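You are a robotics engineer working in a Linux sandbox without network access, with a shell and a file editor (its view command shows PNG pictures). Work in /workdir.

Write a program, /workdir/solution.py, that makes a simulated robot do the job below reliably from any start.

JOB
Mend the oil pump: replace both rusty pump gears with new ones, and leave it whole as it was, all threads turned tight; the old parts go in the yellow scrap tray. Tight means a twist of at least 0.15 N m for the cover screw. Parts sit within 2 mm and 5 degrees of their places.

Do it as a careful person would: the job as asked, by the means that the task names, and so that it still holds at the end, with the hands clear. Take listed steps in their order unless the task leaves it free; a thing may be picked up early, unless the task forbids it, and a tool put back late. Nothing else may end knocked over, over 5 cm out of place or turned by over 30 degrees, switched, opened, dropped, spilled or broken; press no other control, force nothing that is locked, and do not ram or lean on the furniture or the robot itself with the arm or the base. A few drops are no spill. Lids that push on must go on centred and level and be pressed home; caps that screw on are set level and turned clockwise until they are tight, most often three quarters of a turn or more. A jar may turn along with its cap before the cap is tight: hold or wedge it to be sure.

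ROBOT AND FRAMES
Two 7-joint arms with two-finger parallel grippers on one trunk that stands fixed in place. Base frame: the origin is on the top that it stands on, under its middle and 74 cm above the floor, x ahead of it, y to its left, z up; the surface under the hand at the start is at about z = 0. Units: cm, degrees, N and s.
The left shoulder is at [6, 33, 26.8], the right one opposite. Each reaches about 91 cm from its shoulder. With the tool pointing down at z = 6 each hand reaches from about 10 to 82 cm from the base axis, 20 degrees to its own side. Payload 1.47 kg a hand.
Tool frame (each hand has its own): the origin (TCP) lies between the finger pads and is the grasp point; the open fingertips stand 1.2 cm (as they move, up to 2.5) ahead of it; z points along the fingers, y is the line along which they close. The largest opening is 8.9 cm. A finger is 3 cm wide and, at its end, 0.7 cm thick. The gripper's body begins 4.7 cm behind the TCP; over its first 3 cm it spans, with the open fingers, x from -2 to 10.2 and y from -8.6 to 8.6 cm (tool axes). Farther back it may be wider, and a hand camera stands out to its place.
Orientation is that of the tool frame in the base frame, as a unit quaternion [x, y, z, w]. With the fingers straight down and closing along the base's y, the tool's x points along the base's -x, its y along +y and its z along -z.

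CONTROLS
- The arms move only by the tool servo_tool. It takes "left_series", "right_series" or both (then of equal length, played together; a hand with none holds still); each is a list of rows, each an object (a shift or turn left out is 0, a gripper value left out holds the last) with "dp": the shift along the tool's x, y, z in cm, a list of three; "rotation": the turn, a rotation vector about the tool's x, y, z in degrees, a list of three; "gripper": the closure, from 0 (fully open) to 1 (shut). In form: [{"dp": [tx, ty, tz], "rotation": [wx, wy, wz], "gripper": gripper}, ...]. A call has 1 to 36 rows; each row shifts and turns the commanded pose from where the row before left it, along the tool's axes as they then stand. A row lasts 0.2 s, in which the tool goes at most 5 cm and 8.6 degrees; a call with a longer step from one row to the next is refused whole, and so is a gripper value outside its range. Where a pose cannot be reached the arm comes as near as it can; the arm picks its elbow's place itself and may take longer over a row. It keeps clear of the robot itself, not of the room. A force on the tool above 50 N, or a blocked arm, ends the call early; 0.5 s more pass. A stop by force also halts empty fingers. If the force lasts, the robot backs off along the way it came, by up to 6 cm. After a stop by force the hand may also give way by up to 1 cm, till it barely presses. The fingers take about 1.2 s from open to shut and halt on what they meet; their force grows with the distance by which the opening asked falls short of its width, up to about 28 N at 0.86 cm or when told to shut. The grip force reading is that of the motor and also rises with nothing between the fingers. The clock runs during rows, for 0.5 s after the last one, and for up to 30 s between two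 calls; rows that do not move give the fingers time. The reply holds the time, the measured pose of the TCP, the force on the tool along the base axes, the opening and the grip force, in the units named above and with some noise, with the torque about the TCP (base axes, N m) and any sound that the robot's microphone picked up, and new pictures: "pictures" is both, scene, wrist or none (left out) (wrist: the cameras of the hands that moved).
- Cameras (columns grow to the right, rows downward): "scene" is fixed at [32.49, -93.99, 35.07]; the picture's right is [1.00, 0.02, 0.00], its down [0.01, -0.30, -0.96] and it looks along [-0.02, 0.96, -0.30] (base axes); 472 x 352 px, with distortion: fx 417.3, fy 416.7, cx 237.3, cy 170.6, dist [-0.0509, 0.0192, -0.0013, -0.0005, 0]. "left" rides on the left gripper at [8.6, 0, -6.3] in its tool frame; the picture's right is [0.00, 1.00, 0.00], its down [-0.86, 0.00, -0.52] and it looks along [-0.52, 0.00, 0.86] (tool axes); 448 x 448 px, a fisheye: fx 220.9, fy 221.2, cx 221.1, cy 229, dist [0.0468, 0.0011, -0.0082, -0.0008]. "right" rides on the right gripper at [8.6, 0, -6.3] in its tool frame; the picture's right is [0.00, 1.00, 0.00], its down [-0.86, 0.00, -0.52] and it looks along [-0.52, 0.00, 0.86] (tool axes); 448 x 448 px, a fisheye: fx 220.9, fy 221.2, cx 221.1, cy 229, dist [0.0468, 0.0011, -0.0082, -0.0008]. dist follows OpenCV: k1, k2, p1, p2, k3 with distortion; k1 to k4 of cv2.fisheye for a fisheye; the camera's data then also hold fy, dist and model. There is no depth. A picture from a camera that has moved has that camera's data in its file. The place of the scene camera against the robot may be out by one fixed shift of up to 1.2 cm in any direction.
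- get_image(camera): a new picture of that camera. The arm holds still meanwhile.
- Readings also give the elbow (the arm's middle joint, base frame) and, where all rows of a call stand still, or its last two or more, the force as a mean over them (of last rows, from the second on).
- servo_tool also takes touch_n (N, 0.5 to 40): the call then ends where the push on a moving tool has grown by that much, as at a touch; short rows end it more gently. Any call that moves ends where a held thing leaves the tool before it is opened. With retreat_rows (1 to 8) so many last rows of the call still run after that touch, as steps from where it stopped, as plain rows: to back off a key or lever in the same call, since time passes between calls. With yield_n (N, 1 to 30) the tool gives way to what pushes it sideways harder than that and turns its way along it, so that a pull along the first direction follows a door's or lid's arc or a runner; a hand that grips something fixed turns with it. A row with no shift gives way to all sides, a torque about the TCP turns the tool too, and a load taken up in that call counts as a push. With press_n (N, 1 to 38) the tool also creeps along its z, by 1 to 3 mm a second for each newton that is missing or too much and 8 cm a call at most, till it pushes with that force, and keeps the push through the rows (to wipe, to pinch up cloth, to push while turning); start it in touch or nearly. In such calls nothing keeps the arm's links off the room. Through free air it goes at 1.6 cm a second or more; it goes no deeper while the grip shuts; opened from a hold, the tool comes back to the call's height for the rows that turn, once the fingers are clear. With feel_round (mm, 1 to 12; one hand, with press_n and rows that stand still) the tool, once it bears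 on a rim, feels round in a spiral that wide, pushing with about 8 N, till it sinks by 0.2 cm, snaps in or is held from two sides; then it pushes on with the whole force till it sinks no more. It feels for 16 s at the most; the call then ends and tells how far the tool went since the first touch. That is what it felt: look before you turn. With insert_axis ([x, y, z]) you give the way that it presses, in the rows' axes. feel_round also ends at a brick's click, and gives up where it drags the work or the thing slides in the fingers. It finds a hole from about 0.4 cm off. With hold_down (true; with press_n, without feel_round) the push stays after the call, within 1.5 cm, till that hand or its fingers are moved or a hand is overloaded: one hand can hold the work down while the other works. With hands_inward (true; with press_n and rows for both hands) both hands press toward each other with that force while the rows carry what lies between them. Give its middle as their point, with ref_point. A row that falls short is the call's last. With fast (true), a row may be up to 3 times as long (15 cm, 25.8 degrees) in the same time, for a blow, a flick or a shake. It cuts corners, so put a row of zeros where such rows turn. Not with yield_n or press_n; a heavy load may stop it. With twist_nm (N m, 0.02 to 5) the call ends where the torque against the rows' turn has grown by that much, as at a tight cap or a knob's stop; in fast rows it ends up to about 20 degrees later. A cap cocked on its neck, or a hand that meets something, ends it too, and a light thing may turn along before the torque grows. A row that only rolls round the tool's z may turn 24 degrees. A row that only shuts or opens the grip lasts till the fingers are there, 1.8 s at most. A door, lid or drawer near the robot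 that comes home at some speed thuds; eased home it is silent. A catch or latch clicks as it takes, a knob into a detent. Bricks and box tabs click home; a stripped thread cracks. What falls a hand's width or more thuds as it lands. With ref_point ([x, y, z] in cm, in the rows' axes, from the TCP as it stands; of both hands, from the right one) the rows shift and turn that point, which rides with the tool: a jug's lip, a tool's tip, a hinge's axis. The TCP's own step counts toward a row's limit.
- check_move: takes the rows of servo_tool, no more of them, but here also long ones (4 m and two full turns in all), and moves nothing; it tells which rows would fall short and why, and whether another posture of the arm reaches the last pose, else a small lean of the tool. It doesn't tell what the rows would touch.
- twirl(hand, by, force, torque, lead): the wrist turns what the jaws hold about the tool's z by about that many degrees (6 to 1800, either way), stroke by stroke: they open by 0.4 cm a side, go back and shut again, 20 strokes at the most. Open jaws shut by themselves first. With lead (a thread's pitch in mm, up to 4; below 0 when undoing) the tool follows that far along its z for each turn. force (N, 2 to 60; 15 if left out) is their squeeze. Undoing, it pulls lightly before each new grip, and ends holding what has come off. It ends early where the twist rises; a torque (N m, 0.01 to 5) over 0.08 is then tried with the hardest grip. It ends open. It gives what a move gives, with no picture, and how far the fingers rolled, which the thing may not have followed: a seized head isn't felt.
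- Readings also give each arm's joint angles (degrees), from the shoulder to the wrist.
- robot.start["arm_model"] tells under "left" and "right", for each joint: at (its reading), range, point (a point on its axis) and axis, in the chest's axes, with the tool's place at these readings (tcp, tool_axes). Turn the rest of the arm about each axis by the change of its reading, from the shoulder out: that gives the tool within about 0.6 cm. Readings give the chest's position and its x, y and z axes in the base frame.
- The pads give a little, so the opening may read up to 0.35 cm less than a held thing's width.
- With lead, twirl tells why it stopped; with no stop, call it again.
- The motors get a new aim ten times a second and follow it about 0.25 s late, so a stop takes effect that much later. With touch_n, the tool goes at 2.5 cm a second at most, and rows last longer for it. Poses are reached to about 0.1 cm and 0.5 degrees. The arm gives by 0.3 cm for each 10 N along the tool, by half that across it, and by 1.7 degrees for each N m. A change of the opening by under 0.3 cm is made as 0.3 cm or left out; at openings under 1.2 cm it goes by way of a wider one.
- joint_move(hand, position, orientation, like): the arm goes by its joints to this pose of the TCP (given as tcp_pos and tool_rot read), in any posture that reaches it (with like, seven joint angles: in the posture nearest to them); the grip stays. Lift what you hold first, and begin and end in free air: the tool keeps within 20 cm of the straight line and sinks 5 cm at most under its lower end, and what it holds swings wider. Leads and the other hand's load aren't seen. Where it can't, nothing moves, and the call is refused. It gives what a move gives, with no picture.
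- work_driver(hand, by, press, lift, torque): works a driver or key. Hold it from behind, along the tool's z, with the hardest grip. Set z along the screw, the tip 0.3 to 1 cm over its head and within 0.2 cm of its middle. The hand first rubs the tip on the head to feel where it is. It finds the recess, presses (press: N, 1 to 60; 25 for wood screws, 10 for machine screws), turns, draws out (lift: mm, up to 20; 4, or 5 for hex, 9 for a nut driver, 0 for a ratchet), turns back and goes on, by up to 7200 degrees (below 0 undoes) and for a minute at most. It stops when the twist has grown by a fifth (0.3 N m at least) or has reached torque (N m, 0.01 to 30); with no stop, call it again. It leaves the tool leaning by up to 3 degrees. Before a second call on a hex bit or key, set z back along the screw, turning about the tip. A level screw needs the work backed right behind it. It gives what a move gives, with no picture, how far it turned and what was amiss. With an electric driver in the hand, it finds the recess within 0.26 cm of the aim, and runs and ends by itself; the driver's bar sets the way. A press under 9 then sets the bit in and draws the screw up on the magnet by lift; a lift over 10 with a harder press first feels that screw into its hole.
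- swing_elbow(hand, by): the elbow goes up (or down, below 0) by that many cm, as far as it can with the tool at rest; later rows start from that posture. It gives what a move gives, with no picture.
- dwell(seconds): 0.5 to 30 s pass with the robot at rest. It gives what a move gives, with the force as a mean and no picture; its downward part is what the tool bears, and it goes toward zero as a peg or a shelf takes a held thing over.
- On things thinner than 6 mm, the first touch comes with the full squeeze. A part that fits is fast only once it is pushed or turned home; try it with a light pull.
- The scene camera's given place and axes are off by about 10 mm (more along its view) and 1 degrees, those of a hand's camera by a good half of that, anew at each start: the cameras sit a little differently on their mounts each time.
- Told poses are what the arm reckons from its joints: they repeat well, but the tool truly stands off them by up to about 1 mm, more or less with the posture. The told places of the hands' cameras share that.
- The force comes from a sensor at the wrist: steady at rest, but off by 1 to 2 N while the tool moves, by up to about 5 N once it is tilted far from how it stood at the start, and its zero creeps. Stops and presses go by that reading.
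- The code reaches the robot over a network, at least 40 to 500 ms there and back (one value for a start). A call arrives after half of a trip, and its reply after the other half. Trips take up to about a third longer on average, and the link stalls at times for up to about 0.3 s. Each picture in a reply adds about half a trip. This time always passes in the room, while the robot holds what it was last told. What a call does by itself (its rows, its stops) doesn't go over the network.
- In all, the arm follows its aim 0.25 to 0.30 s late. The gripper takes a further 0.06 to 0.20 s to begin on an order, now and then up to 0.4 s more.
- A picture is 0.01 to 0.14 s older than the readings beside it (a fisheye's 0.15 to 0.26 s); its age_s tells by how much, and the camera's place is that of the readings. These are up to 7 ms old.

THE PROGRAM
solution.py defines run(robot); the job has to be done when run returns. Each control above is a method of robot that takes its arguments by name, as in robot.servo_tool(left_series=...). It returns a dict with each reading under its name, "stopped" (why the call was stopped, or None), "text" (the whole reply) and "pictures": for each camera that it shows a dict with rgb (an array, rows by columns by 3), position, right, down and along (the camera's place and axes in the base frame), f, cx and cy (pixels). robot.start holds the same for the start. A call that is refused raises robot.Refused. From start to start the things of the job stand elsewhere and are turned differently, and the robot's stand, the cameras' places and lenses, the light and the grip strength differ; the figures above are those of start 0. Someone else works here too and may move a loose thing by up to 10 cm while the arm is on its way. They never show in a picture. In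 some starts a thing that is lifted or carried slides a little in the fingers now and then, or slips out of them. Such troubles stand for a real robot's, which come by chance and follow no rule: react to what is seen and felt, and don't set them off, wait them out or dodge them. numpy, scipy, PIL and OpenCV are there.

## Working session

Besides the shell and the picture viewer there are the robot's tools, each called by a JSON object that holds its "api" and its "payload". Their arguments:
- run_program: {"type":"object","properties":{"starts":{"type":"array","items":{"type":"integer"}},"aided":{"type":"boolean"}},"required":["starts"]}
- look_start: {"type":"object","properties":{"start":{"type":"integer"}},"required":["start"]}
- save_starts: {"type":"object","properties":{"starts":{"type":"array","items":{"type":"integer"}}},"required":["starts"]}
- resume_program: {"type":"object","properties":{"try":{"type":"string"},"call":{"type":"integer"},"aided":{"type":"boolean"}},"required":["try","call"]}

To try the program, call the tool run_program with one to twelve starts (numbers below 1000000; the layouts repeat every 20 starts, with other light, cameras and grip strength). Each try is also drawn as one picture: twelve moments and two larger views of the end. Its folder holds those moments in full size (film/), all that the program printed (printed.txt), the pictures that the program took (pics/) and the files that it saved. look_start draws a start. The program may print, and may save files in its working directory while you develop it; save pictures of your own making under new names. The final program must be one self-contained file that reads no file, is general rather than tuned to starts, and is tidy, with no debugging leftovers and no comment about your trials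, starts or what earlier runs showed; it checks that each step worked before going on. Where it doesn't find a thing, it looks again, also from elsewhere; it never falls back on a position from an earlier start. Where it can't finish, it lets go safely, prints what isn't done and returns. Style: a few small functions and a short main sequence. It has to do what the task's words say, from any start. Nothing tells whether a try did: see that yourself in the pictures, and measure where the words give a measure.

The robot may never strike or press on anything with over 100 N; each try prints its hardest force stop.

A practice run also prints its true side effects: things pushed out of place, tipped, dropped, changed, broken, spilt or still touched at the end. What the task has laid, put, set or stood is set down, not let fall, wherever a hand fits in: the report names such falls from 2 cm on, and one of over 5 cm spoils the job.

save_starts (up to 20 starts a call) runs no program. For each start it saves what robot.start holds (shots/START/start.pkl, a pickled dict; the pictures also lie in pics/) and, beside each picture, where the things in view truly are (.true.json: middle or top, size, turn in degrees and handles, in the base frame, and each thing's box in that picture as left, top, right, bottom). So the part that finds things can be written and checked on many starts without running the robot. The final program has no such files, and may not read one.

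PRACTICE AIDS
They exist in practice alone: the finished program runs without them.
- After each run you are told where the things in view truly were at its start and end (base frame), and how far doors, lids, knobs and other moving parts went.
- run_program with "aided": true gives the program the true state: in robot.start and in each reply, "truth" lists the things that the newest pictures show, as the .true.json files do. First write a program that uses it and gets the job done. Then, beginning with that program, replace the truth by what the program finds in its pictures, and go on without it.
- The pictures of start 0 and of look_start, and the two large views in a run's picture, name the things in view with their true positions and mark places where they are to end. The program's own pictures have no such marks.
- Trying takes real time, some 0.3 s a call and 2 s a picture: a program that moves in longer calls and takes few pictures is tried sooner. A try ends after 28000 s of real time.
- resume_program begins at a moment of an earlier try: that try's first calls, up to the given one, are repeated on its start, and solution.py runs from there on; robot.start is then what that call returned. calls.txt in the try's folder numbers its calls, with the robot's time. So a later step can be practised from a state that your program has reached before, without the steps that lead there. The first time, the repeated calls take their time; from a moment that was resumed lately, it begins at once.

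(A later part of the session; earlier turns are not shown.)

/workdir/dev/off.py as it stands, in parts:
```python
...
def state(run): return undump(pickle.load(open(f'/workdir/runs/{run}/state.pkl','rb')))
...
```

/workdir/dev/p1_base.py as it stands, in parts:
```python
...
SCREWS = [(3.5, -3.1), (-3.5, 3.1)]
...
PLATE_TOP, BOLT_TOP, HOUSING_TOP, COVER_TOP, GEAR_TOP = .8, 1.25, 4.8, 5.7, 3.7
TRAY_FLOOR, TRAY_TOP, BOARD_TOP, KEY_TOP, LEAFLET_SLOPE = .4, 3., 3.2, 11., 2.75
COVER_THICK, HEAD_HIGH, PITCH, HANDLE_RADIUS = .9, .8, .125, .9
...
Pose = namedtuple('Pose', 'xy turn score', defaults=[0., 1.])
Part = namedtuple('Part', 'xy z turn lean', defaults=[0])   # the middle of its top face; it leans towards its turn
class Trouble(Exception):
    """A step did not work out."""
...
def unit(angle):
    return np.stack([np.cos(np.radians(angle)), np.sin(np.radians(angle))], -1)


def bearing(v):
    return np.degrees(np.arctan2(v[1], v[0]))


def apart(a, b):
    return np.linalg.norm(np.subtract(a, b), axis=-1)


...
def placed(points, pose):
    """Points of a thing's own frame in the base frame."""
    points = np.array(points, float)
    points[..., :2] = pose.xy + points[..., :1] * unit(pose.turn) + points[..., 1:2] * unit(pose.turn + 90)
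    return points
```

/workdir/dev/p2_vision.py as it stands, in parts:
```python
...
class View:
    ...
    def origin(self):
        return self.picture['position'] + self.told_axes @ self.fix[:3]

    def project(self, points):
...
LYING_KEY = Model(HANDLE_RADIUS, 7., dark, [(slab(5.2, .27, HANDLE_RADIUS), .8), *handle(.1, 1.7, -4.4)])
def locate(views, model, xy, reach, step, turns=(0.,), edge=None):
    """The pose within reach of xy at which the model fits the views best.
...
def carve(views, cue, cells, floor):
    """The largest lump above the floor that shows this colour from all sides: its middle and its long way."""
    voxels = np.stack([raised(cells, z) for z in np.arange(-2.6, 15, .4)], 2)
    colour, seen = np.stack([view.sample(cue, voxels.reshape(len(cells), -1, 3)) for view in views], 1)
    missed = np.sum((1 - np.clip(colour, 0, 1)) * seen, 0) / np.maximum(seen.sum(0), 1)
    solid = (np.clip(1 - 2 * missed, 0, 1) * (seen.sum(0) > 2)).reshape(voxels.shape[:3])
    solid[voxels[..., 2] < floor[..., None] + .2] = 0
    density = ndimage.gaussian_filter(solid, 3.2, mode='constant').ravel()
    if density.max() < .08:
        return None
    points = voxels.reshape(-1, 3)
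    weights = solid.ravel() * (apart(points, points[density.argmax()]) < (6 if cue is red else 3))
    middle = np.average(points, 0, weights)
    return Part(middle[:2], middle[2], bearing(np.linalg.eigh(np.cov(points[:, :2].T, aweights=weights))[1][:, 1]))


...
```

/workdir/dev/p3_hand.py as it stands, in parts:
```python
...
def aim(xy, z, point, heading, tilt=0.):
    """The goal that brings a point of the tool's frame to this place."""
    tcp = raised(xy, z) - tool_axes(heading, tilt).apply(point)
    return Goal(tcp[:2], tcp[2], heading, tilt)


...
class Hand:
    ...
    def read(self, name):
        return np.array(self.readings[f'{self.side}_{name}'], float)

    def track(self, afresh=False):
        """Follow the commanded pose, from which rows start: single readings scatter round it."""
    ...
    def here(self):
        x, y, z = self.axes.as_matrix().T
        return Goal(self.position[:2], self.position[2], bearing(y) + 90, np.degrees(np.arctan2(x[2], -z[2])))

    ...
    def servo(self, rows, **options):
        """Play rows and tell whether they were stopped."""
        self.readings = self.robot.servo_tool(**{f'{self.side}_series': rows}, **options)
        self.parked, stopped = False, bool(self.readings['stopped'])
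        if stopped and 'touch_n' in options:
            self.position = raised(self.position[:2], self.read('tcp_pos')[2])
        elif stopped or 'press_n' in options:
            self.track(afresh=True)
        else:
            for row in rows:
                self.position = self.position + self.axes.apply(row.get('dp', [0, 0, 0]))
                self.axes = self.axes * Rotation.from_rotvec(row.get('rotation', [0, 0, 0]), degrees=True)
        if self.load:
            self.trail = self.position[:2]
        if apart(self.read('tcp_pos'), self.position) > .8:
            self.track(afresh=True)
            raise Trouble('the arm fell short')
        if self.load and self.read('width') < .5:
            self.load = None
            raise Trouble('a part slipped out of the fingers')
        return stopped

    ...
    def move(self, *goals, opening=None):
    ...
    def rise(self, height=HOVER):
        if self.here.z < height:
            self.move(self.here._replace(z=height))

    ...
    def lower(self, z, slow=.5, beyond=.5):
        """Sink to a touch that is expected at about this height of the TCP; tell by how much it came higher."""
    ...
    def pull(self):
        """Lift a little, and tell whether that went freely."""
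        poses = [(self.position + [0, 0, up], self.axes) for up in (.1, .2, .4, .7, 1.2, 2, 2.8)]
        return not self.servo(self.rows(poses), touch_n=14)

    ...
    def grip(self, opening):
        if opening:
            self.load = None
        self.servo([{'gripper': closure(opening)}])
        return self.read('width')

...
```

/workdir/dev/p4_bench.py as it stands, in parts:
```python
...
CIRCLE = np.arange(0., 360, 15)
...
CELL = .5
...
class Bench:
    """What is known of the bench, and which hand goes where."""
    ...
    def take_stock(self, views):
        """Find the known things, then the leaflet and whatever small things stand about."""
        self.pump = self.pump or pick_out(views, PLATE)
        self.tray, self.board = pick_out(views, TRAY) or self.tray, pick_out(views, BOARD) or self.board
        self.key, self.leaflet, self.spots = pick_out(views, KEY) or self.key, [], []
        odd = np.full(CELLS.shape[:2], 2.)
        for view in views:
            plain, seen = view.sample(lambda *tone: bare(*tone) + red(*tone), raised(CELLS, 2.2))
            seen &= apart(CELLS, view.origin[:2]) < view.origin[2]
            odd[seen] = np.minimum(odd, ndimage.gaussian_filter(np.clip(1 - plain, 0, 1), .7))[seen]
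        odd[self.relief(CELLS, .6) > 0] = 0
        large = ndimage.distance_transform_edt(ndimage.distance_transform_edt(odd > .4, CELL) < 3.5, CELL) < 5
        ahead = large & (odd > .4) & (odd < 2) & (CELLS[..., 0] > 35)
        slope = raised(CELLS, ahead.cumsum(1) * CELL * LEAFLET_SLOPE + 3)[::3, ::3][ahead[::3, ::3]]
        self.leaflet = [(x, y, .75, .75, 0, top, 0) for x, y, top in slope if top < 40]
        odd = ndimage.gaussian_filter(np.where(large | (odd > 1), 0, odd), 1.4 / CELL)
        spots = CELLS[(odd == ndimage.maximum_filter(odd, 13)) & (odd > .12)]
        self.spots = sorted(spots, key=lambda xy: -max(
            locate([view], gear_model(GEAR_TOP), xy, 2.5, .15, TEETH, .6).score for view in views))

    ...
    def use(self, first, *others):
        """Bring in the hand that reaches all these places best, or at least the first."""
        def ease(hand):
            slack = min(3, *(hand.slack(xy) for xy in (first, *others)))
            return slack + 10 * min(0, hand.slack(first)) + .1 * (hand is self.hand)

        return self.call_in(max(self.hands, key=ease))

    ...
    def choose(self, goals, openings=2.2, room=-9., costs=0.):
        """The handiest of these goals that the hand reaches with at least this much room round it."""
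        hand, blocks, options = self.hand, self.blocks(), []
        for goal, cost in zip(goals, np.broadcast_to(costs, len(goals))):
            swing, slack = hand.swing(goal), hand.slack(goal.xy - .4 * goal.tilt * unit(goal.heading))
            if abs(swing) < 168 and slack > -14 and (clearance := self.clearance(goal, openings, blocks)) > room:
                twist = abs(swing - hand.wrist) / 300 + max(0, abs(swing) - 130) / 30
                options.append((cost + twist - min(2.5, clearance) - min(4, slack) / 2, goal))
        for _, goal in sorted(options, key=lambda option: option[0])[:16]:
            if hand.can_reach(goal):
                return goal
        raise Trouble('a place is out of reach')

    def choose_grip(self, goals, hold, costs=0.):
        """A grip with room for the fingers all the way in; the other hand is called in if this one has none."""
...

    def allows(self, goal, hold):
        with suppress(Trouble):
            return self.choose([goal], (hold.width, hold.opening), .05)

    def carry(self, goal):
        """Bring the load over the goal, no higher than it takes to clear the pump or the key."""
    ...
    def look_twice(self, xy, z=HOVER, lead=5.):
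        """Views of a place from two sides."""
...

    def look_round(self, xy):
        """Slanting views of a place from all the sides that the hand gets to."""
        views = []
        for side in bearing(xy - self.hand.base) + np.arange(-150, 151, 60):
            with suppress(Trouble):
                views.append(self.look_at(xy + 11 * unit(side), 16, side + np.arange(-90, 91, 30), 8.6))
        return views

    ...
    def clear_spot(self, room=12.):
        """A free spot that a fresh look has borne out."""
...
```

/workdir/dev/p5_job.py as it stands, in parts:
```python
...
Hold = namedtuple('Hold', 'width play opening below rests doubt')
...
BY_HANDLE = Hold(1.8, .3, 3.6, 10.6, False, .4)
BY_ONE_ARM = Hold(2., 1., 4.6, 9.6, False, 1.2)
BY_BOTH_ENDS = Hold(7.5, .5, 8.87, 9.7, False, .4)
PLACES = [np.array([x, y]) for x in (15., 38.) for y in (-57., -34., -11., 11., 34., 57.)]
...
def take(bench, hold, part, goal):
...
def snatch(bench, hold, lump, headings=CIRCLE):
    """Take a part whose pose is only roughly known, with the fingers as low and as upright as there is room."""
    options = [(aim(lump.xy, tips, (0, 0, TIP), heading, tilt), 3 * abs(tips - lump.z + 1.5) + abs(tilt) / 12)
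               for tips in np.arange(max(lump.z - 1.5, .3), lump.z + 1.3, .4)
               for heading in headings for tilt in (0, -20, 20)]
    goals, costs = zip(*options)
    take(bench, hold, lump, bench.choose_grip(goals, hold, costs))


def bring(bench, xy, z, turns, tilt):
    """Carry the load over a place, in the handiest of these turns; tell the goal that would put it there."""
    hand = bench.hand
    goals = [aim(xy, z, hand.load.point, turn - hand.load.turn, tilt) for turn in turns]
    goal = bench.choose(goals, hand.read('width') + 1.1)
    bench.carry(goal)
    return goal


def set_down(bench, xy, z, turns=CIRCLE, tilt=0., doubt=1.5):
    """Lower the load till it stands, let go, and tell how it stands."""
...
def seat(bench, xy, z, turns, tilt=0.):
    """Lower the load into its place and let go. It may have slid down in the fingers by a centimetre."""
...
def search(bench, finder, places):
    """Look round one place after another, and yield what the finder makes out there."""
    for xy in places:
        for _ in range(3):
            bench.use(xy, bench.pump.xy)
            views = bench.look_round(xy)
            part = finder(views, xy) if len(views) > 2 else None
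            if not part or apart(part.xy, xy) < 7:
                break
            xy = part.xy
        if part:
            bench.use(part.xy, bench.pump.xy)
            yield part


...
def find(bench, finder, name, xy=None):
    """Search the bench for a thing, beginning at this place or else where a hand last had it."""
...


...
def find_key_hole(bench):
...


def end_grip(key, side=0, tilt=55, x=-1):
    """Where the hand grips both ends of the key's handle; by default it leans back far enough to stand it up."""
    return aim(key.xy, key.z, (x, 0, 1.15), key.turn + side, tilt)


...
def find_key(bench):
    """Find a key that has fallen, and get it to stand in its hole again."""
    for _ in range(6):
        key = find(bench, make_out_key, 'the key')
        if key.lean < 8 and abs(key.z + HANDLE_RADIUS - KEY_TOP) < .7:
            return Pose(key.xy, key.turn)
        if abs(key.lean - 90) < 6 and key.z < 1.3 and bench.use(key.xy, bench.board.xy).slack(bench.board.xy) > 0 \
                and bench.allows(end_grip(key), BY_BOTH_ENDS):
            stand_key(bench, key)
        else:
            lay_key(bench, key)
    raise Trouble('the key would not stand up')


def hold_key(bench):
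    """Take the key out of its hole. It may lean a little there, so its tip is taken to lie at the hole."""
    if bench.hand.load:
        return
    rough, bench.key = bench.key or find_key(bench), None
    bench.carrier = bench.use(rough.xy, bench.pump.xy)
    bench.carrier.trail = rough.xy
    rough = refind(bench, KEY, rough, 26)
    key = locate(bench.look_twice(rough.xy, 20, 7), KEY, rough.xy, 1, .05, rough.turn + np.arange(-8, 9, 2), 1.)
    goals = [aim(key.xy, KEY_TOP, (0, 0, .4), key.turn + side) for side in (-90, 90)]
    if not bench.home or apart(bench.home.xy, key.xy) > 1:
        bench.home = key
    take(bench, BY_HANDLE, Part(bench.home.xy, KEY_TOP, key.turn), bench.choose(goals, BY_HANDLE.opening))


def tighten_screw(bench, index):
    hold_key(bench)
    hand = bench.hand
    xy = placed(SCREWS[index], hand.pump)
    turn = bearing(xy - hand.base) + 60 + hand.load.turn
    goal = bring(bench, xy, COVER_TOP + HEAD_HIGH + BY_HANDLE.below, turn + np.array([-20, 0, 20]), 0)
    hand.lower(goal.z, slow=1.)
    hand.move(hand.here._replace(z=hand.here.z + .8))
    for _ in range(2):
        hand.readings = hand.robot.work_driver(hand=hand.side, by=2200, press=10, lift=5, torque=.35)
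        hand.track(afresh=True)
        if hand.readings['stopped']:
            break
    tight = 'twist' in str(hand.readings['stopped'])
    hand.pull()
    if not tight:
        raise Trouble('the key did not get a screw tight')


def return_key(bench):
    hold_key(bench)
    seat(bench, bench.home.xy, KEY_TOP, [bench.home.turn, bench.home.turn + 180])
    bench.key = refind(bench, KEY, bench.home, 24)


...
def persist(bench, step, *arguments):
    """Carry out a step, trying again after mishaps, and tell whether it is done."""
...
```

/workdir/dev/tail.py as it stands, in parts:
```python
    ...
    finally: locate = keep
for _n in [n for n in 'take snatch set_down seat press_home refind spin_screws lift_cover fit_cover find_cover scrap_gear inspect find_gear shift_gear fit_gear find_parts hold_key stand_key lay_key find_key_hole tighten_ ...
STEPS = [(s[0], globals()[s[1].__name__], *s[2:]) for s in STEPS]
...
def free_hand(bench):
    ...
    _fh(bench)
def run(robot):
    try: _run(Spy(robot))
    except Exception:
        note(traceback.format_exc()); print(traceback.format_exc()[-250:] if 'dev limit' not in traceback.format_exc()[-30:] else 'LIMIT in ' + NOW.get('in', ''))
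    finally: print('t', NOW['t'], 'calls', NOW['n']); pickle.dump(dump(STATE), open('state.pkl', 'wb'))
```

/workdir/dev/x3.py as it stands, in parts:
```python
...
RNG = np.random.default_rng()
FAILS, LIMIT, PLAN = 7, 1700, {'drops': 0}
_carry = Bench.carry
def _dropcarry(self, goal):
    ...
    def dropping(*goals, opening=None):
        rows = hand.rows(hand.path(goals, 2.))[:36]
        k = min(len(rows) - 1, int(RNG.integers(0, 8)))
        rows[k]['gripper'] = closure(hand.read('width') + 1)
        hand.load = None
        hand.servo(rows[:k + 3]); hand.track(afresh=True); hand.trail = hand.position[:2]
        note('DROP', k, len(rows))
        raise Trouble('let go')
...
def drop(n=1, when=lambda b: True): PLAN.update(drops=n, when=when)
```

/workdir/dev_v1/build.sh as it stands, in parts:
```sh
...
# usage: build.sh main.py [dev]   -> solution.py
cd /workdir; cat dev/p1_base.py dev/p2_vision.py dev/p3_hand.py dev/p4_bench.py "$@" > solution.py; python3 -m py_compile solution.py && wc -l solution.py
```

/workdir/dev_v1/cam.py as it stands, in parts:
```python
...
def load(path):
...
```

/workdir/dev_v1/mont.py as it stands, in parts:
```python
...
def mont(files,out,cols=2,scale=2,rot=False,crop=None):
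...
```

{"api": "run_program", "payload": {"starts": [3,4,5,6,7,12], "aided": true}}

```text
start 3: the program ran to its end; ended at 1083 s after 690 calls; force stops 0; side effects: none; picture: runs/026_start3/film.png
truly, at the start (base frame, cm): new pump gear middle [32.1, 8.2, 2.6], turned -170.0 degrees; new pump gear middle [12.8, 7.8, 2.6], turned -130.0 degrees; pump cover middle [22.2, 13.0, 6.1], turned -90.0 degrees; cover screw middle [18.7, 16.1, 5.4], turned -90.0 degrees; cover screw middle [25.7, 9.9, 5.4], turned -90.0 degrees; yellow scrap tray top [14.8, -14.8, 0.4], turned -115.0 degrees; red hex key middle [35.0, 33.1, 5.7], turned -128.0 degrees; leaflet middle [54.1, 5.2, 13.3], turned -94.0 degrees; gear board middle [31.7, 35.6, 1.6], turned -128.0 degrees
truly, at the end (base frame, cm): new pump gear middle [32.1, 8.2, 2.6], turned -170.0 degrees; new pump gear middle [12.8, 7.8, 2.6], turned -130.0 degrees; pump cover middle [22.2, 13.0, 6.1], turned -90.0 degrees; cover screw middle [18.7, 16.1, 5.4], turned -90.0 degrees; cover screw middle [25.7, 9.9, 5.4], turned -89.0 degrees; yellow scrap tray top [14.8, -14.8, 0.4], turned -115.0 degrees; connecting rod middle [31.0, -88.0, 8.0], turned -90.0 degrees; new piston middle [19.0, -90.5, 2.4], turned -66.0 degrees; gudgeon pin middle [22.7, -77.0, 3.8], turned -90.0 degrees; rod rack middle [31.0, -88.0, 5.1], turned -90.0 degrees; pin board middle [25.5, -77.0, 2.4], turned -90.0 degrees
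tighten_screw: let go
tighten_screw: the key could not be taken up
tighten_screw: the key could not be taken up
tighten_screw: the key could not be taken up
tighten_screw: the key could not be taken up
tighten_screw: the key could not be taken up
tighten_screw: the key could not be taken up
tighten_screw: the key could not be taken up
t 1083.2 calls 690

start 4: the program ran to its end; ended at 751 s after 415 calls; force stops 0; side effects: op key is still touched; picture: runs/026_start4/film.png
truly, at the start (base frame, cm): new pump gear middle [38.8, -7.2, 2.6], turned 97.0 degrees; new pump gear middle [32.1, -1.4, 2.6], turned 52.0 degrees; pump cover middle [27.2, -12.0, 6.1], turned -90.0 degrees; cover screw middle [23.7, -8.9, 5.4], turned -90.0 degrees; cover screw middle [30.7, -15.1, 5.4], turned -90.0 degrees; yellow scrap tray top [40.8, -42.1, 0.4], turned -109.0 degrees; red hex key middle [24.6, 10.8, 5.7], turned -111.0 degrees; yellow scrap tray middle [40.8, -42.1, 1.5], turned -109.0 degrees; leaflet middle [62.1, -22.5, 13.3], turned -89.0 degrees; gear board middle [20.6, 12.3, 1.6], turned -111.0 degrees
truly, at the end (base frame, cm): new pump gear middle [38.8, -7.2, 2.6], turned 97.0 degrees; new pump gear middle [32.1, -1.4, 2.6], turned 52.0 degrees; pump cover middle [27.2, -12.0, 6.1], turned -90.0 degrees; cover screw middle [23.7, -8.9, 5.4], turned -90.0 degrees; cover screw middle [30.7, -15.1, 5.4], turned -111.0 degrees; yellow scrap tray top [40.8, -42.1, 0.4], turned -109.0 degrees; red hex key middle [31.5, -31.9, 5.3], turned -86.0 degrees; yellow scrap tray middle [40.8, -42.1, 1.5], turned -109.0 degrees; leaflet middle [62.1, -22.5, 13.3], turned -89.0 degrees; gudgeon pin middle [27.7, -102.0, 3.8], turned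 -90.0 degrees; pin board middle [30.5, -102.0, 2.4], turned -90.0 degrees; connecting rod middle [36.0, -113.0, 8.0], turned -90.0 degrees
tighten_screw: let go
tighten_screw: the key could not be taken up
tighten_screw: the key could not be taken up
tighten_screw: the key could not be taken up
tighten_screw: the key could not be taken up
tighten_screw: the key could not be taken up
tighten_screw: the key could not be taken up
tighten_screw: the key could not be taken up
t 750.9 calls 415

start 5: the program ran to its end; ended at 1701 s after 893 calls; force stops 0; side effects: none; picture: runs/026_start5/film.png
truly, at the start (base frame, cm): new pump gear middle [15.0, -0.3, 2.6], turned 42.0 degrees; new pump gear middle [30.2, 19.6, 2.6], turned 158.0 degrees; pump cover middle [27.2, -12.0, 6.1], turned -90.0 degrees; cover screw middle [23.7, -8.9, 5.4], turned -90.0 degrees; cover screw middle [30.7, -15.1, 5.4], turned -90.0 degrees; yellow scrap tray top [37.2, -35.8, 0.4], turned -67.0 degrees; red hex key middle [43.2, 5.1, 5.7], turned -106.0 degrees; yellow scrap tray middle [37.2, -35.8, 1.5], turned -67.0 degrees; leaflet middle [61.3, -8.6, 13.3], turned -89.0 degrees; gear board middle [39.2, 6.3, 1.6], turned -106.0 degrees
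truly, at the end (base frame, cm): new pump gear middle [12.3, 3.0, 2.1], turned 31.0 degrees; new pump gear middle [30.2, 19.6, 2.6], turned 158.0 degrees; pump cover middle [27.2, -12.0, 6.1], turned -90.0 degrees; cover screw middle [23.7, -8.9, 5.4], turned -90.0 degrees; cover screw middle [30.7, -15.1, 5.4], turned -109.0 degrees; yellow scrap tray top [37.2, -35.8, 0.4], turned -67.0 degrees; leaflet middle [61.3, -8.6, 13.3], turned -89.0 degrees; yellow scrap tray middle [37.2, -35.8, 1.5], turned -67.0 degrees; gear board middle [39.1, 6.3, 1.6], turned -106.0 degrees; red hex key middle [23.3, 10.9, 0.9], turned -165.0 degrees
tighten_screw: let go
tighten_screw: the key would not stand up
ok tighten_screw: let go
tighten_screw: the key would not stand up
LIMIT in 
t 1700.6 calls 893

start 6: the program ran to its end; ended at 841 s after 409 calls; force stops 2, the hardest at 57 N; side effects: none; picture: runs/026_start6/film.png
truly, at the start (base frame, cm): new pump gear middle [6.7, 9.5, 2.6], turned 24.0 degrees; new pump gear middle [29.4, -0.6, 2.6], turned 6.0 degrees; pump cover middle [17.2, -12.0, 6.1], turned -90.0 degrees; cover screw middle [13.7, -8.9, 5.4], turned -90.0 degrees; cover screw middle [20.7, -15.1, 5.4], turned -90.0 degrees; yellow scrap tray top [30.0, -43.9, 0.4], turned -88.0 degrees; red hex key middle [31.5, 9.6, 5.7], turned -89.0 degrees; leaflet middle [56.8, -10.8, 13.3], turned -90.0 degrees; yellow scrap tray middle [30.0, -43.9, 1.5], turned -88.0 degrees; gear board middle [27.3, 9.6, 1.6], turned -89.0 degrees
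truly, at the end (base frame, cm): new pump gear middle [6.7, 9.5, 2.6], turned 24.0 degrees; new pump gear middle [29.4, -0.6, 2.6], turned 6.0 degrees; pump cover middle [17.2, -12.0, 6.1], turned -90.0 degrees; cover screw middle [13.7, -8.9, 5.4], turned -112.0 degrees; cover screw middle [20.7, -15.1, 5.4], turned -113.0 degrees; yellow scrap tray top [30.0, -43.9, 0.4], turned -88.0 degrees; red hex key middle [31.4, 9.6, 5.7], turned -89.0 degrees; gear board middle [27.1, 9.7, 1.6], turned -89.0 degrees; leaflet middle [56.8, -10.8, 13.3], turned -90.0 degrees
tighten_screw: let go
ok tighten_screw: let go
ok True
t 840.1 calls 409

start 7: the program ran to its end; ended at 778 s after 441 calls; force stops 0; side effects: none; picture: runs/026_start7/film.png
truly, at the start (base frame, cm): new pump gear middle [27.1, -12.6, 2.6], turned 50.0 degrees; new pump gear middle [31.8, -27.9, 2.6], turned 125.0 degrees; pump cover middle [22.2, -22.0, 6.1], turned -90.0 degrees; cover screw middle [18.7, -18.9, 5.4], turned -90.0 degrees; cover screw middle [25.7, -25.1, 5.4], turned -90.0 degrees; yellow scrap tray top [31.8, -43.7, 0.4], turned -109.0 degrees; red hex key middle [23.3, 3.8, 5.7], turned -61.0 degrees; leaflet middle [57.3, -28.2, 13.3], turned -98.0 degrees; yellow scrap tray middle [31.8, -43.7, 1.5], turned -109.0 degrees; gear board middle [19.6, 1.7, 1.6], turned -61.0 degrees
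truly, at the end (base frame, cm): new pump gear middle [27.1, -12.6, 2.6], turned 50.0 degrees; new pump gear middle [31.8, -27.9, 2.6], turned 125.0 degrees; pump cover middle [22.2, -22.0, 6.1], turned -90.0 degrees; cover screw middle [18.7, -18.9, 5.4], turned -106.0 degrees; cover screw middle [25.7, -25.1, 5.4], turned -109.0 degrees; yellow scrap tray top [31.8, -43.6, 0.4], turned -109.0 degrees; red hex key middle [23.2, 4.1, 5.7], turned 121.0 degrees; gear board middle [19.7, 1.8, 1.6], turned -59.0 degrees; leaflet middle [57.3, -28.2, 13.3], turned -98.0 degrees
tighten_screw: let go
tighten_screw: the key did not get a screw tight
ok tighten_screw: let go
ok True
t 777.4 calls 441

start 12: the program ran to its end; ended at 759 s after 635 calls; force stops 0; side effects: none; picture: runs/026_start12/film.png
truly, at the start (base frame, cm): new pump gear middle [19.5, 3.5, 2.6], turned -90.0 degrees; new pump gear middle [37.2, -16.0, 2.6], turned -163.0 degrees; pump cover middle [27.2, -12.0, 6.1], turned -90.0 degrees; cover screw middle [23.7, -8.9, 5.4], turned -90.0 degrees; cover screw middle [30.7, -15.1, 5.4], turned -90.0 degrees; yellow scrap tray top [23.5, -45.4, 0.4], turned -88.0 degrees; red hex key middle [43.6, 12.3, 5.7], turned -76.0 degrees; leaflet middle [60.7, -9.8, 13.3], turned -90.0 degrees; gear board middle [39.5, 11.2, 1.6], turned -76.0 degrees; yellow scrap tray middle [23.5, -45.4, 1.5], turned -88.0 degrees
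truly, at the end (base frame, cm): new pump gear middle [19.5, 3.5, 2.6], turned -90.0 degrees; new pump gear middle [37.2, -16.0, 2.6], turned -163.0 degrees; pump cover middle [27.2, -12.0, 6.1], turned -90.0 degrees; cover screw middle [23.7, -8.9, 5.4], turned -90.0 degrees; cover screw middle [30.7, -15.1, 5.4], turned -90.0 degrees; yellow scrap tray top [23.5, -45.4, 0.4], turned -88.0 degrees; gudgeon pin middle [27.7, -102.0, 3.8], turned -90.0 degrees; pin board middle [30.5, -102.0, 2.4], turned -90.0 degrees; connecting rod middle [36.0, -113.0, 8.0], turned -90.0 degrees
tighten_screw: let go
tighten_screw: the key could not be taken up
tighten_screw: the key could not be taken up
tighten_screw: the key could not be taken up
tighten_screw: the key could not be taken up
tighten_screw: the key could not be taken up
tighten_screw: the key could not be taken up
tighten_screw: the key could not be taken up
t 759.0 calls 635
```

```bash
cd /workdir; for s in 3 4 5 6 7 12; do echo "== $s"; grep -m3 "> tighten_screw\|work_ \|MISS" runs/026_start$s/log.txt | grep -v "> tight" | sed 's/.*J7//' | cut -c1-250; grep -m1 MISS runs/026_start$s/log.txt;  grep -m1 "> take" runs/026_start$s/log.txt | cut -c1-140; done; for s in 3 4 12; do NL=1 dev/lg 026_start$s DROP 0 22; echo; done
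```

```text
== 3
 132.80 turned: 0.0 / stopped: the bit has found no recess
 184.9 #72  MISS 0.60
 184.9 #72  MISS 0.60
 100.7 #62   > take  BY_HANDLE P([34.98 33.06],11.00,-37.54,0) G([34.98 33.06],11.40,52.46,0.00)
== 4
 117.10 turned: 18.0 / stopped: the twist has grown
 134.9 #71  MISS -0.60
 134.9 #71  MISS -0.60
  85.2 #61   > take  BY_HANDLE P([24.57 10.86],11.00,-20.65,0) G([24.57 10.86],11.40,69.35,0.00)
== 5
 -139.30 turned: 0.0 / stopped: the bit has found no recess
 179.5 #71  MISS -0.90
 179.5 #71  MISS -0.90
  93.8 #61   > take  BY_HANDLE P([43.21  5.17],11.00,-16.35,0) G([43.21  5.17],11.40,73.65,0.00)
== 6
 154.60 turned: 271.0
 154.60 turned: 0.0 / stopped: the wrist has no room to roll
 184.7 #72  MISS -0.60
 100.2 #61   > take  BY_HANDLE P([31.45  9.65],11.00,1.10,0) G([31.45  9.65],11.40,91.10,0.00)
== 7
 -156.00 turned: 0.0 / stopped: the bit has found no recess
 155.8 #71  MISS 0.90
 155.8 #71  MISS 0.90
  73.4 #61   > take  BY_HANDLE P([23.3  3.8],11.00,29.20,0) G([23.3  3.8],11.40,119.20,0.00)
== 12
 -166.10 turned: 0.0 / stopped: the bit has found no recess
 159.7 #71  MISS -0.30
 159.7 #71  MISS -0.30
  77.0 #61   > take  BY_HANDLE P([43.56 12.19],11.00,14.57,0) G([43.56 12.19],11.40,104.57,0.00)
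#74 DROP 4 12
#74 ! tighten_screw Trouble('let go')
#74 > free_hand 
#75 l 1 [25.40,9.85,19.85] h68.1 w 3.92 F [0.00,-0.10,-0.10] Tz 0.02 heard: thud
#75 > tighten_screw 0
#75 > hold_key 
#75 > find_key 
#75 > find make_out_key the key
#79 pic left cover screw[25.7, 9.9, 5.4]y-89 red hex key[44.0, -1.2, 3.0]y156T80
#139 = carve list5 red arr(71, 71, 2) arr(71, 71) -> P([44.79 2.66],3.37,152.62,0)
#151 = carve [,,] red arr(71, 71, 2) arr(71, 71) -> P([44.81 2.83],3.28,161.97,0)
#151 < find P([44.81 2.83],3.58,251.97,106.50)
#151 > lay_key P([44.81 2.83],3.58,251.97,106.50)
#185 = calibrate list7 P([22.14 12.98],0.03,26) -> P([22.2 13.01],0.18,27)
#185 > snatch BY_ONE_ARM P([42.63 3.54],3.58,251.97,106.50) [161.97,341.97]
#186 ! snatch Trouble('a place is out of reach')
#186 > snatch BY_ONE_ARM P([47. 2.12],3.58,251.97,106.50) [161.97,341.97]
#186 ! snatch Trouble('a place is out of reach')
#186 ! lay_key Trouble('the key could not be taken up')
#186 ! find_key Trouble('the key could not be taken up')
#186 ! hold_key Trouble('the key could not be taken up')
#186 ! tighten_screw Trouble('the key could not be taken up')
#186 > free_hand 

#73 DROP 2 24
#73 ! tighten_screw Trouble('let go')
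#73 > free_hand 
#74 > tighten_screw 0
#74 > hold_key 
#74 > find_key 
#74 > find make_out_key the key
#78 pic right cover screw[30.7, -15.1, 5.4]y-111 red hex key[31.5, -31.8, 5.3]y-85T180
#98 = carve list6 red arr(71, 71, 2) arr(71, 71) -> P([ 30.95 -28.44],2.65,168.70,0)
#122 = carve list6 red arr(71, 71, 2) arr(71, 71) -> P([ 31.48 -31.83],0.96,94.33,0)
#122 < find P([ 31.48 -31.83],1.26,184.33,178.50)
#122 > lay_key P([ 31.48 -31.83],1.26,184.33,178.50)
#161 = calibrate list7 P([ 27.18 -12. ],0.06,26) -> P([ 27.19 -11.93],0.16,26)
#161 > snatch BY_ONE_ARM P([ 31.31 -29.54],1.26,184.33,178.50) [94.33,274.33]
#162 > take BY_ONE_ARM P([ 31.31 -29.54],1.26,184.33,178.50) G([ 31.31 -29.54],2.75,274.33,0)
#164 l 17 t3 [31.32,-29.52,5.95] h-85.5 w 4.54 F [-0.20,-0.10,0.30] Tz 0.01 STOP6 the force on the t
#165 ! take Trouble('the fingers did not get hold of a part')
#165 ! snatch Trouble('the fingers did not get hold of a part')
#165 > snatch BY_ONE_ARM P([ 31.66 -34.12],1.26,184.33,178.50) [94.33,274.33]
#166 > take BY_ONE_ARM P([ 31.66 -34.12],1.26,184.33,178.50) G([ 31.59 -33.29],3.00,274.33,20)
#168 l 17 t3 [31.53,-33.31,6.26] h-85.7 w 4.54 F [0.20,1.20,0.90] Tz -0.01 STOP6 the force on the t
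#169 ! take Trouble('the fingers did not get hold of a part')
#169 ! snatch Trouble('the fingers did not get hold of a part')

#73 DROP 2 12
#73 ! tighten_screw Trouble('let go')
#73 > free_hand 
#74 r 1 [30.33,-15.08,20.08] h168.4 w 3.93 F [-0.30,0.00,0.20] Tz -0.01 heard: thud
#74 > tighten_screw 0
#74 > hold_key 
#74 > find_key 
#74 > find make_out_key the key
#78 pic right red hex key[48.6, 6.6, 0.9]y-21T90 gear board[39.5, 11.3, 1.6]y-76
#122 = carve list6 red arr(71, 71, 2) arr(71, 71) -> P([47.56 1.97],1.15,173.84,0)
#138 = carve [,,,] red arr(71, 71, 2) arr(71, 71) -> P([47.04 2.54],0.73,159.89,0)
#138 < find P([47.04 2.54],1.03,69.89,88.50)
#138 > lay_key P([47.04 2.54],1.03,69.89,88.50)
#177 = calibrate list7 P([ 27.1 -12.09],0.16,25) -> P([ 27.05 -11.92],0.08,26)
#177 > snatch BY_ONE_ARM P([49.2 1.75],1.03,69.89,88.50) [-20.11,159.89]
#178 ! snatch Trouble('a place is out of reach')
#178 > snatch BY_ONE_ARM P([44.88 3.33],1.03,69.89,88.50) [-20.11,159.89]
#178 ! snatch Trouble('a place is out of reach')
#178 ! lay_key Trouble('the key could not be taken up')
#178 ! find_key Trouble('the key could not be taken up')
#178 ! hold_key Trouble('the key could not be taken up')
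#178 ! tighten_screw Trouble('the key could not be taken up')
#178 > free_hand 
```

```bash
cd /workdir; grep "work_\|stopped in\|stopped" runs/026_start6/log.txt | grep -v "touch_n" | sed 's/  */ /g' | cut -c1-330 | head; cat > /tmp/b.py <<'E'
exec(open('/workdir/dev/off.py').read())
ims=[]
for r,c in (('026_start3',(44,2,2)),('026_start12',(47,4,1)),('026_start4',(31.5,-31.8,1))):
    S=state(r); V=[v for n,s,w,v in S['views'] if w.endswith('/find')][:16]
    V=sorted(V,key=lambda v:apart(v.origin[:2],c[:2]))
    for v in V[:2]:
        im=v.picture['rgb'].copy()
        for b in S['bench']['leaflet']:
            if b[5]<12:
                p=v.project(np.array([b[0],b[1],0.])); cv2.circle(im,tuple(np.int32(p)),2,(0,255,0) if b[5]<6 else (255,0,0),-1)
        ims.append(im)
mont(ims,'/tmp/o.png',3,1)
E
python3 /tmp/b.py
```

```text
 181.4 #70 work_ r 0 {'hand': 'right', 'by': 2200, 'press': 10, 'lift': 5, 'torque': 0.35} [20.58,-14.83,18.27] h206.1 w 1.81 F [-0.10,0.00,-0.40] Tz 0.01 J7 154.60 turned: 271.0
 181.9 #71 work_ r 0 {'hand': 'right', 'by': 2200, 'press': 10, 'lift': 5, 'torque': 0.35} [20.58,-14.82,18.26] h206.1 w 1.81 F [-0.10,0.00,-0.50] Tz 0.02 J7 154.60 turned: 0.0 / stopped: the wrist has no room to roll
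 407.7 #191 servo r 2 {'press_n': 6, 'feel_round': 5, 'insert_axis': [0.5735787264125941, -0.00014689353380625825, 0.8191504275950761]} [32.10,11.29,10.29] h74.6 w 7.60 F [-0.60,0.00,1.30] Tz 0.01 J7 2.70 the right tool went since the first touch: [0.32, 0.07, -2.81] / stopped in row 2 (right hand): it sank and bears again, or i
 499.4 #239 work_ r 0 {'hand': 'right', 'by': 2200, 'press': 10, 'lift': 5, 'torque': 0.35} [20.80,-14.89,16.97] h64.0 w 1.81 F [0.40,-0.50,0.60] Tz 0.01 J7 26.10 turned: 4.0 / stopped: the twist has grown
 524.9 #253 servo r 4 [15.72,-8.88,15.90] h42.8 w 3.25 F [2.60,-6.00,1.50] Tz 0.09 J7 54.10 stops so far: 1, the hardest at 54 N / stopped in row 4 (right hand): the force on the tool passed its limit at 54 N (the readings are from after the stop); the commanded pose is now the measured one
 571.4 #283 servo r 5 [16.13,-8.24,15.26] h211.5 w 3.25 F [-1.10,-0.80,-0.20] Tz 0.01 J7 -93.90 stops so far: 2, the hardest at 57 N / stopped in row 4 (right hand): the force on the tool passed its limit at 57 N (the readings are from after the stop); the commanded pose is now the measured one
 692.0 #352 servo r 2 {'press_n': 6, 'feel_round': 5, 'insert_axis': [0.5736630233305922, -0.00016745349879668248, 0.8190913914958027]} [32.86,9.13,10.51] h-30.0 w 7.60 F [-0.10,0.40,1.30] Tz 0.02 J7 38.20 the right tool went since the first touch: [0.18, 0.06, -2.79] / stops so far: 2, the hardest at 57 N / stopped in row 2 (ri
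 818.9 #400 work_ r 0 {'hand': 'right', 'by': 2200, 'press': 10, 'lift': 5, 'torque': 0.35} [13.65,-8.91,17.06] h124.1 w 1.81 F [-0.60,-0.10,0.80] Tz 0.01 J7 -5.70 stops so far: 2, the hardest at 57 N / turned: 498.0 / stopped: the twist has grown
```

View /tmp/o.png

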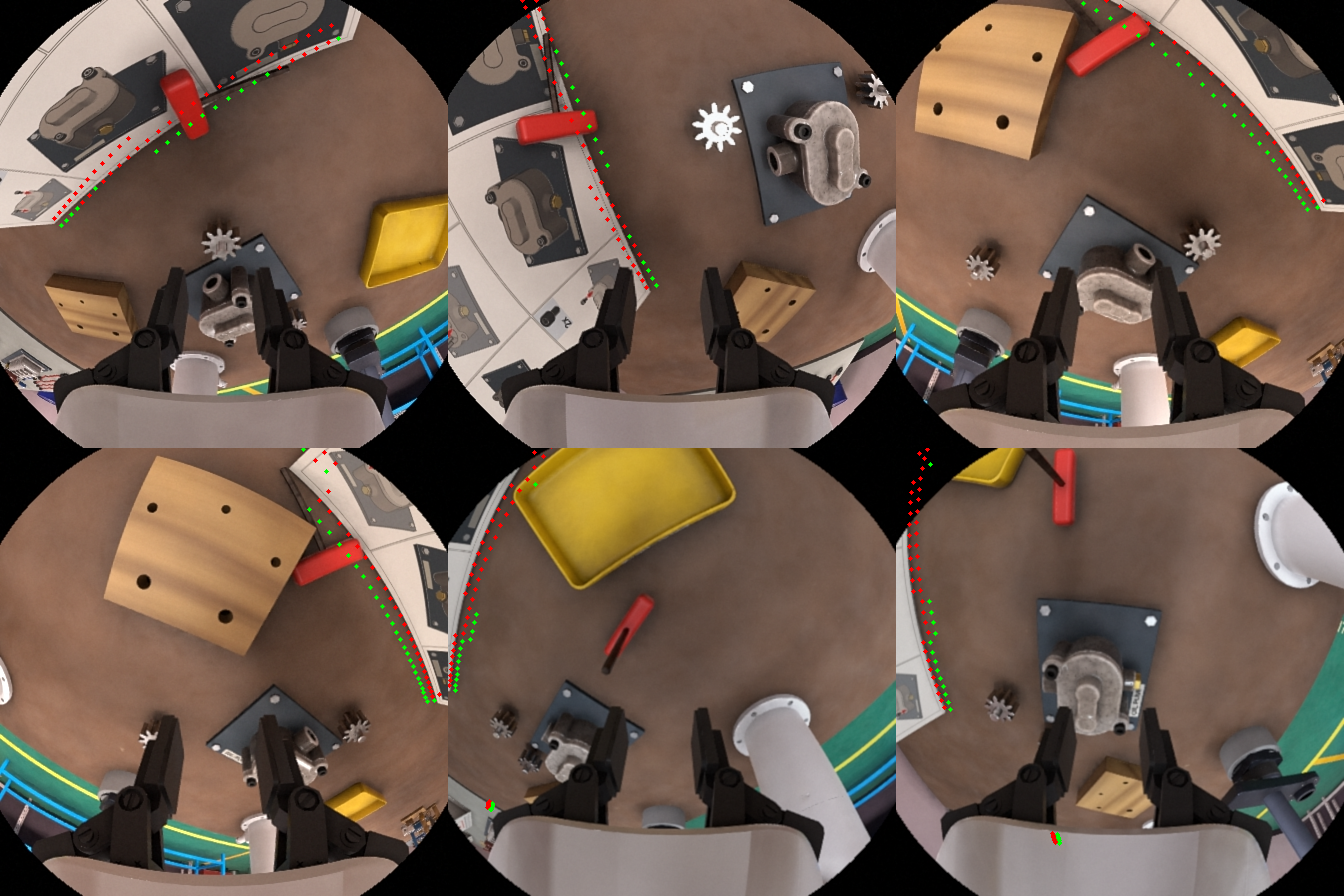

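```bash
cd /workdir; dev/lg 026_start5 DROP 0 120 | grep "< find \|pic.*key\|> take\|> set_down\|> seat\|STOP\|!\|stand_key\|LYING\|M(0.9\|find_key_hole P" | cut -c1-150 | head -42
```

```text
#73 ! tighten_screw Trouble('let go')
#78 pic right red hex key[39.4, -11.4, 0.9]y15T90
#122 < find P([ 40.52 -15.45],0.95,-254.78,88.50)
#128 > take BY_BOTH_ENDS P([ 40.52 -15.45],0.95,-254.78,88.50) G([ 40.52 -15.45],2.10,-254.78,0)
#132 > set_down [24.5 6.9] 0.90 [120. 105. 135.] 1.50
#135 r 34 t3 [24.43,6.95,2.17] h105.0 w 7.60 F [-0.50,-0.20,0.80] Tz 0.00 STOP33 the force on the t
#141 pic right red hex key[23.4, 11.0, 0.9]y15T90
#161 < find P([24.41 6.99],0.97,-255.26,88.50)
#167 > take BY_BOTH_ENDS P([24.41 6.99],0.97,-255.26,88.50) G([24.16 7.96],2.12,-255.26,0)
#171 > set_down [ 41.22 -13.4 ] 0.90 [75. 60. 90.] 1.50
#174 r 34 t3 [41.25,-12.36,2.15] h90.0 w 7.60 F [-0.40,-0.30,1.30] Tz 0.00 STOP33 the force on the t
#180 pic right red hex key[41.2, -9.2, 0.9]y0T90
#200 < find P([ 41.21 -13.39],0.98,-269.74,88.50)
#206 > take BY_BOTH_ENDS P([ 41.21 -13.39],0.98,-269.74,88.50) G([ 41.21 -12.39],2.13,-269.74,0)
#210 > set_down [24.5 6.9] 0.90 [120. 105. 135.] 1.50
#213 r 34 t3 [24.18,7.97,2.19] h105.1 w 7.60 F [-0.20,0.20,1.20] Tz 0.01 STOP33 the force on the t
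#239 < find P([24.42 7. ],0.97,-255.11,88.50)
#245 > take BY_BOTH_ENDS P([24.42 7. ],0.97,-255.11,88.50) G([24.17 7.97],2.12,-255.11,0)
#249 > set_down [ 41.22 -13.4 ] 0.90 [75. 60. 90.] 1.50
#252 r 34 t3 [41.26,-12.28,2.16] h90.2 w 7.60 F [-0.50,-0.80,1.60] Tz 0.01 STOP33 the force on the t
#278 < find P([ 41.23 -13.36],0.96,-269.50,88.50)
#284 > take BY_BOTH_ENDS P([ 41.23 -13.36],0.96,-269.50,88.50) G([ 41.22 -12.36],2.11,-269.50,0)
#288 > set_down [24.5 6.9] 0.90 [120. 105. 135.] 1.50
#291 r 34 t3 [24.29,7.90,2.13] h105.0 w 7.60 F [0.10,-0.60,1.40] Tz -0.01 STOP33 the force on the t
#297 pic right red hex key[23.5, 11.0, 0.9]y15T90
#317 < find P([24.5 6.92],0.97,-255.17,88.50)
#323 > take BY_BOTH_ENDS P([24.5 6.92],0.97,-255.17,88.50) G([24.25 7.89],2.12,-255.17,0)
#327 > set_down [ 41.22 -13.4 ] 0.90 [75. 60. 90.] 1.50
#330 r 34 t3 [41.21,-12.53,2.10] h90.0 w 7.60 F [-0.30,-1.00,2.10] Tz 0.00 STOP33 the force on the t
#332 ! find_key Trouble('the key would not stand up')
#332 ! hold_key Trouble('the key would not stand up')
#332 ! tighten_screw Trouble('the key would not stand up')
#337 pic right red hex key[41.2, -9.3, 0.9]y0T90
#357 < find P([ 41.17 -13.45],0.98,-269.81,88.50)
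#363 > take BY_BOTH_ENDS P([ 41.17 -13.45],0.98,-269.81,88.50) G([ 41.17 -12.45],2.13,-269.81,0)
#367 > set_down [24.5 6.9] 0.90 [120. 105. 135.] 1.50
#370 r 34 t3 [24.20,7.84,2.14] h104.8 w 7.60 F [0.10,-0.90,1.00] Tz 0.00 STOP33 the force on the t
#376 pic right red hex key[23.4, 10.9, 0.9]y15T90
#396 < find P([24.41 6.88],0.95,-255.21,88.50)
#402 > take BY_BOTH_ENDS P([24.41 6.88],0.95,-255.21,88.50) G([24.15 7.85],2.10,-255.21,0)
#406 > set_down [ 12.62 -12.12] 0.90 [135. 120. 150.] 1.50
#409 r 34 t3 [11.99,-11.54,2.19] h135.0 w 7.60 F [0.20,-0.70,1.60] Tz 0.03 STOP33 the force on the t
```

```bash
cd /workdir; cat > dev/ed.py <<'E'
def sub(p, pairs):
    p='/workdir/dev/'+p; s=open(p).read()
    for a,b in pairs:
        assert s.count(a)==1,(p,a,s.count(a))
        s=s.replace(a,b)
    open(p,'w').write(s)
def between(p,a,b,new):
    p='/workdir/dev/'+p; s=open(p).read(); i=s.index(a); j=s.index(b,i); open(p,'w').write(s[:i]+new+s[j:])
E
python3 - <<'E'
exec(open('/workdir/dev/ed.py').read())
sub('p2_vision.py',[("np.arange(-2.6, 15, .4)","np.arange(-2.6, 20 if cue is red else 11, .4)")])
sub('p4_bench.py',[("ahead.cumsum(1) * CELL * LEAFLET_SLOPE + 3)","(ahead.cumsum(1) * CELL - 1.5) * LEAFLET_SLOPE)"),
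("if top < 40]","if 0 < top < 40]"),
("goal.xy - .4 * goal.tilt * unit(goal.heading))","goal.xy - 23 * unit(goal.tilt)[1] * unit(goal.heading))"),
("    def look_round(self, xy):","    def look_round(self, xy, z=16.):"),
("xy + 11 * unit(side), 16, side","xy + .7 * z * unit(side), z, side"),
('''    def allows(self, goal, hold):
        with suppress(Trouble):
            return self.choose([goal], (hold.width, hold.opening), .05)

''','')])
sub('p5_job.py',[("BY_ONE_ARM = Hold(2., 1., 4.6, 9.6, False, 1.2)\n","BY_ONE_ARM = Hold(2., .9, 3.8, 9.6, False, 2.2)\nBY_SHAFT = Hold(.6, .25, 2.6, 9.6, False, 1.2)\n"),
("""3 * abs(tips - lump.z + 1.5) + abs(tilt) / 12)
               for tips in np.arange(max(lump.z - 1.5, .3), lump.z + 1.3, .4)
               for heading in headings for tilt in (0, -20, 20)]""","""3 * tips + abs(tilt) / 12)
               for tips in np.arange(max(lump.z - hold.doubt - .3, .3), lump.z + hold.width / 2 - .7, .4)
               for heading in headings for tilt in (0, -20, 20)]"""),
("            views = bench.look_round(xy)\n","            views = bench.look_round(xy, 22 if finder is make_out_key else 16)\n"),
("""    goal = bench.choose(goals, hand.read('width') + 1.1)
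""","""    goal = bench.choose(goals, min(hand.read('width') + 1.1, 8.87))
""")])
between('p5_job.py','def end_grip(','def hold_key(','''def end_grips(key):
    """The ways to grip both ends of the key's handle, each with the angle from the fingers' line to the shaft."""
    return [(aim(key.xy, key.z, (x, 0, 1.15), key.turn + side, tilt), lean - tilt)
            for side, lean in ((0, key.lean), (180, -key.lean)) for tilt in (-20, -10, 0, 20, 40, 55) for x in (-1, 0, 1)]


def take_by_ends(bench, key, grips):
    goal = bench.choose_grip([goal for goal, _ in grips], BY_BOTH_ENDS)
    take(bench, BY_BOTH_ENDS, key, goal)
    return next(angle for option, angle in grips if option is goal)


def take_key_anyhow(bench, key):
    """Take the key by its ends, else by what else the fingers get at; tell the tilt at which to put it down."""
    with suppress(Trouble):
        angle = take_by_ends(bench, key, [grip for grip in end_grips(key) if 25 < grip[1] < 126 or -100 < grip[1] < -62])
        return np.clip(np.sign(angle) * 90 - angle, -20, 55)
    down, out = unit(key.lean)
    arms = [(BY_ONE_ARM, key._replace(xy=key.xy + 2.3 * unit(key.turn + side)), 90) for side in (-90, 90)]
    shaft = [(BY_SHAFT, key._replace(xy=key.xy + d * out * unit(key.turn), z=key.z - d * down), 0) for d in (3, 6, 8.5)]
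    for hold, lump, across in arms + shaft if key.lean < 126 else shaft[2:]:
        with suppress(Trouble):
            snatch(bench, hold, lump, key.turn + across + np.array([0, 180]))
            return 0.
    raise Trouble('the key could not be taken up')


def lay_key(bench, key):
    """Put the key down on a clear spot, flat if it can, with its shaft across the arm."""
    spot = bench.clear_spot()
    tilt = take_key_anyhow(bench, key)
    turn = bearing(spot - bench.hand.base) + 90
    set_down(bench, spot - 3 * unit(turn), HANDLE_RADIUS, turn + np.array([0, -20, 20]), tilt, doubt=10)


def stand_key(bench, key):
    """Stand a key that lies flat in its hole."""
    hand = bench.use(key.xy, bench.board.xy)
    bench.home = find_key_hole(bench)
    middle = key.xy + 4.4 * unit(key.turn)
    pose = locate(bench.look_twice(middle), LYING_KEY, middle, .8, .05, key.turn + np.arange(-6, 7, 1.5), .8)
    key = Part(pose.xy - 4.4 * unit(pose.turn), HANDLE_RADIUS, pose.turn, 90)
    angle = take_by_ends(bench, key, [grip for grip in end_grips(key) if -81 < grip[1] < 40])
    seat(bench, bench.home.xy, KEY_TOP - HANDLE_RADIUS, CIRCLE, -angle)
    bench.hand.rise(18)


def find_key(bench):
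    """Find a key that has fallen, and get it to stand in its hole again."""
    cramped = False
    for _ in range(6):
        key = find(bench, make_out_key, 'the key')
        if key.lean < 8 and abs(key.z + HANDLE_RADIUS - KEY_TOP) < .7:
            return Pose(key.xy, key.turn)
        if cramped or abs(key.lean - 90) > 6 or key.z > 1.4:
            cramped = lay_key(bench, key)
            continue
        try:
            stand_key(bench, key)
            return bench.home
        except Trouble:
            cramped = True
            free_hand(bench)
    raise Trouble('the key would not stand up')


''')
between('p5_job.py','def tighten_screw(','def return_key(','''def tighten_screw(bench, index):
    """Turn a screw tight with the key. Where its tip misses the recess, it is set on a little to each side."""
    hold_key(bench)
    hand = bench.hand
    xy = placed(SCREWS[index], hand.pump)
    turns = bearing(xy - hand.base) + hand.load.turn + np.array([40, 60, 80])
    for shift in [(0, 0), (.3, 0), (-.3, 0), (0, .3), (0, -.3), (.6, 0), (-.6, 0), (0, 0)]:
        load, hand.load = hand.load, hand.load._replace(point=hand.load.point + (*shift, 0))
        hand.lower(bring(bench, xy, COVER_TOP + HEAD_HIGH + BY_HANDLE.below, turns, 0).z, slow=1.)
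        hand.move(hand.here._replace(z=hand.here.z + .8))
        hand.readings = hand.robot.work_driver(hand=hand.side, by=2200, press=10, lift=5, torque=.35)
        hand.track(afresh=True)
        tight = 'twist' in str(hand.readings['stopped'])
        hand.pull()
        if tight:
            return
        hand.load = load
    raise Trouble('the key did not get a screw tight')


''')
sub('p5_job.py',[("    hand = bench.use(key.xy, bench.board.xy)\n    bench.home","    bench.use(key.xy, bench.board.xy)\n    bench.home")])
sub('p3_hand.py',[("self.read('width') < .5:","self.read('width') < .3:")])
sub('tail.py',[("lay_key find_key_hole","lay_key take_key_anyhow find_key_hole")])
open('/workdir/dev/m_key.py','w').write('''def run(robot):
    bench = Bench(robot)
    persist(bench, find_parts)
    for i in (0, 1):
        drop(1, lambda b: b.hand.load.hold is BY_HANDLE)
        if not persist(bench, tighten_screw, i): return
        print('ok', persist(bench, return_key), end=' ')
''')
sub('x3.py',[("FAILS, LIMIT, PLAN = 7, 1700","FAILS, LIMIT, PLAN = 4, 1400"),("RNG.integers(0, 8)","RNG.integers(1, 8)")])
E
dev/build.sh dev/p5_job.py dev/x3.py dev/m_key.py dev/tail.py
```

```text
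1408 solution.py
```

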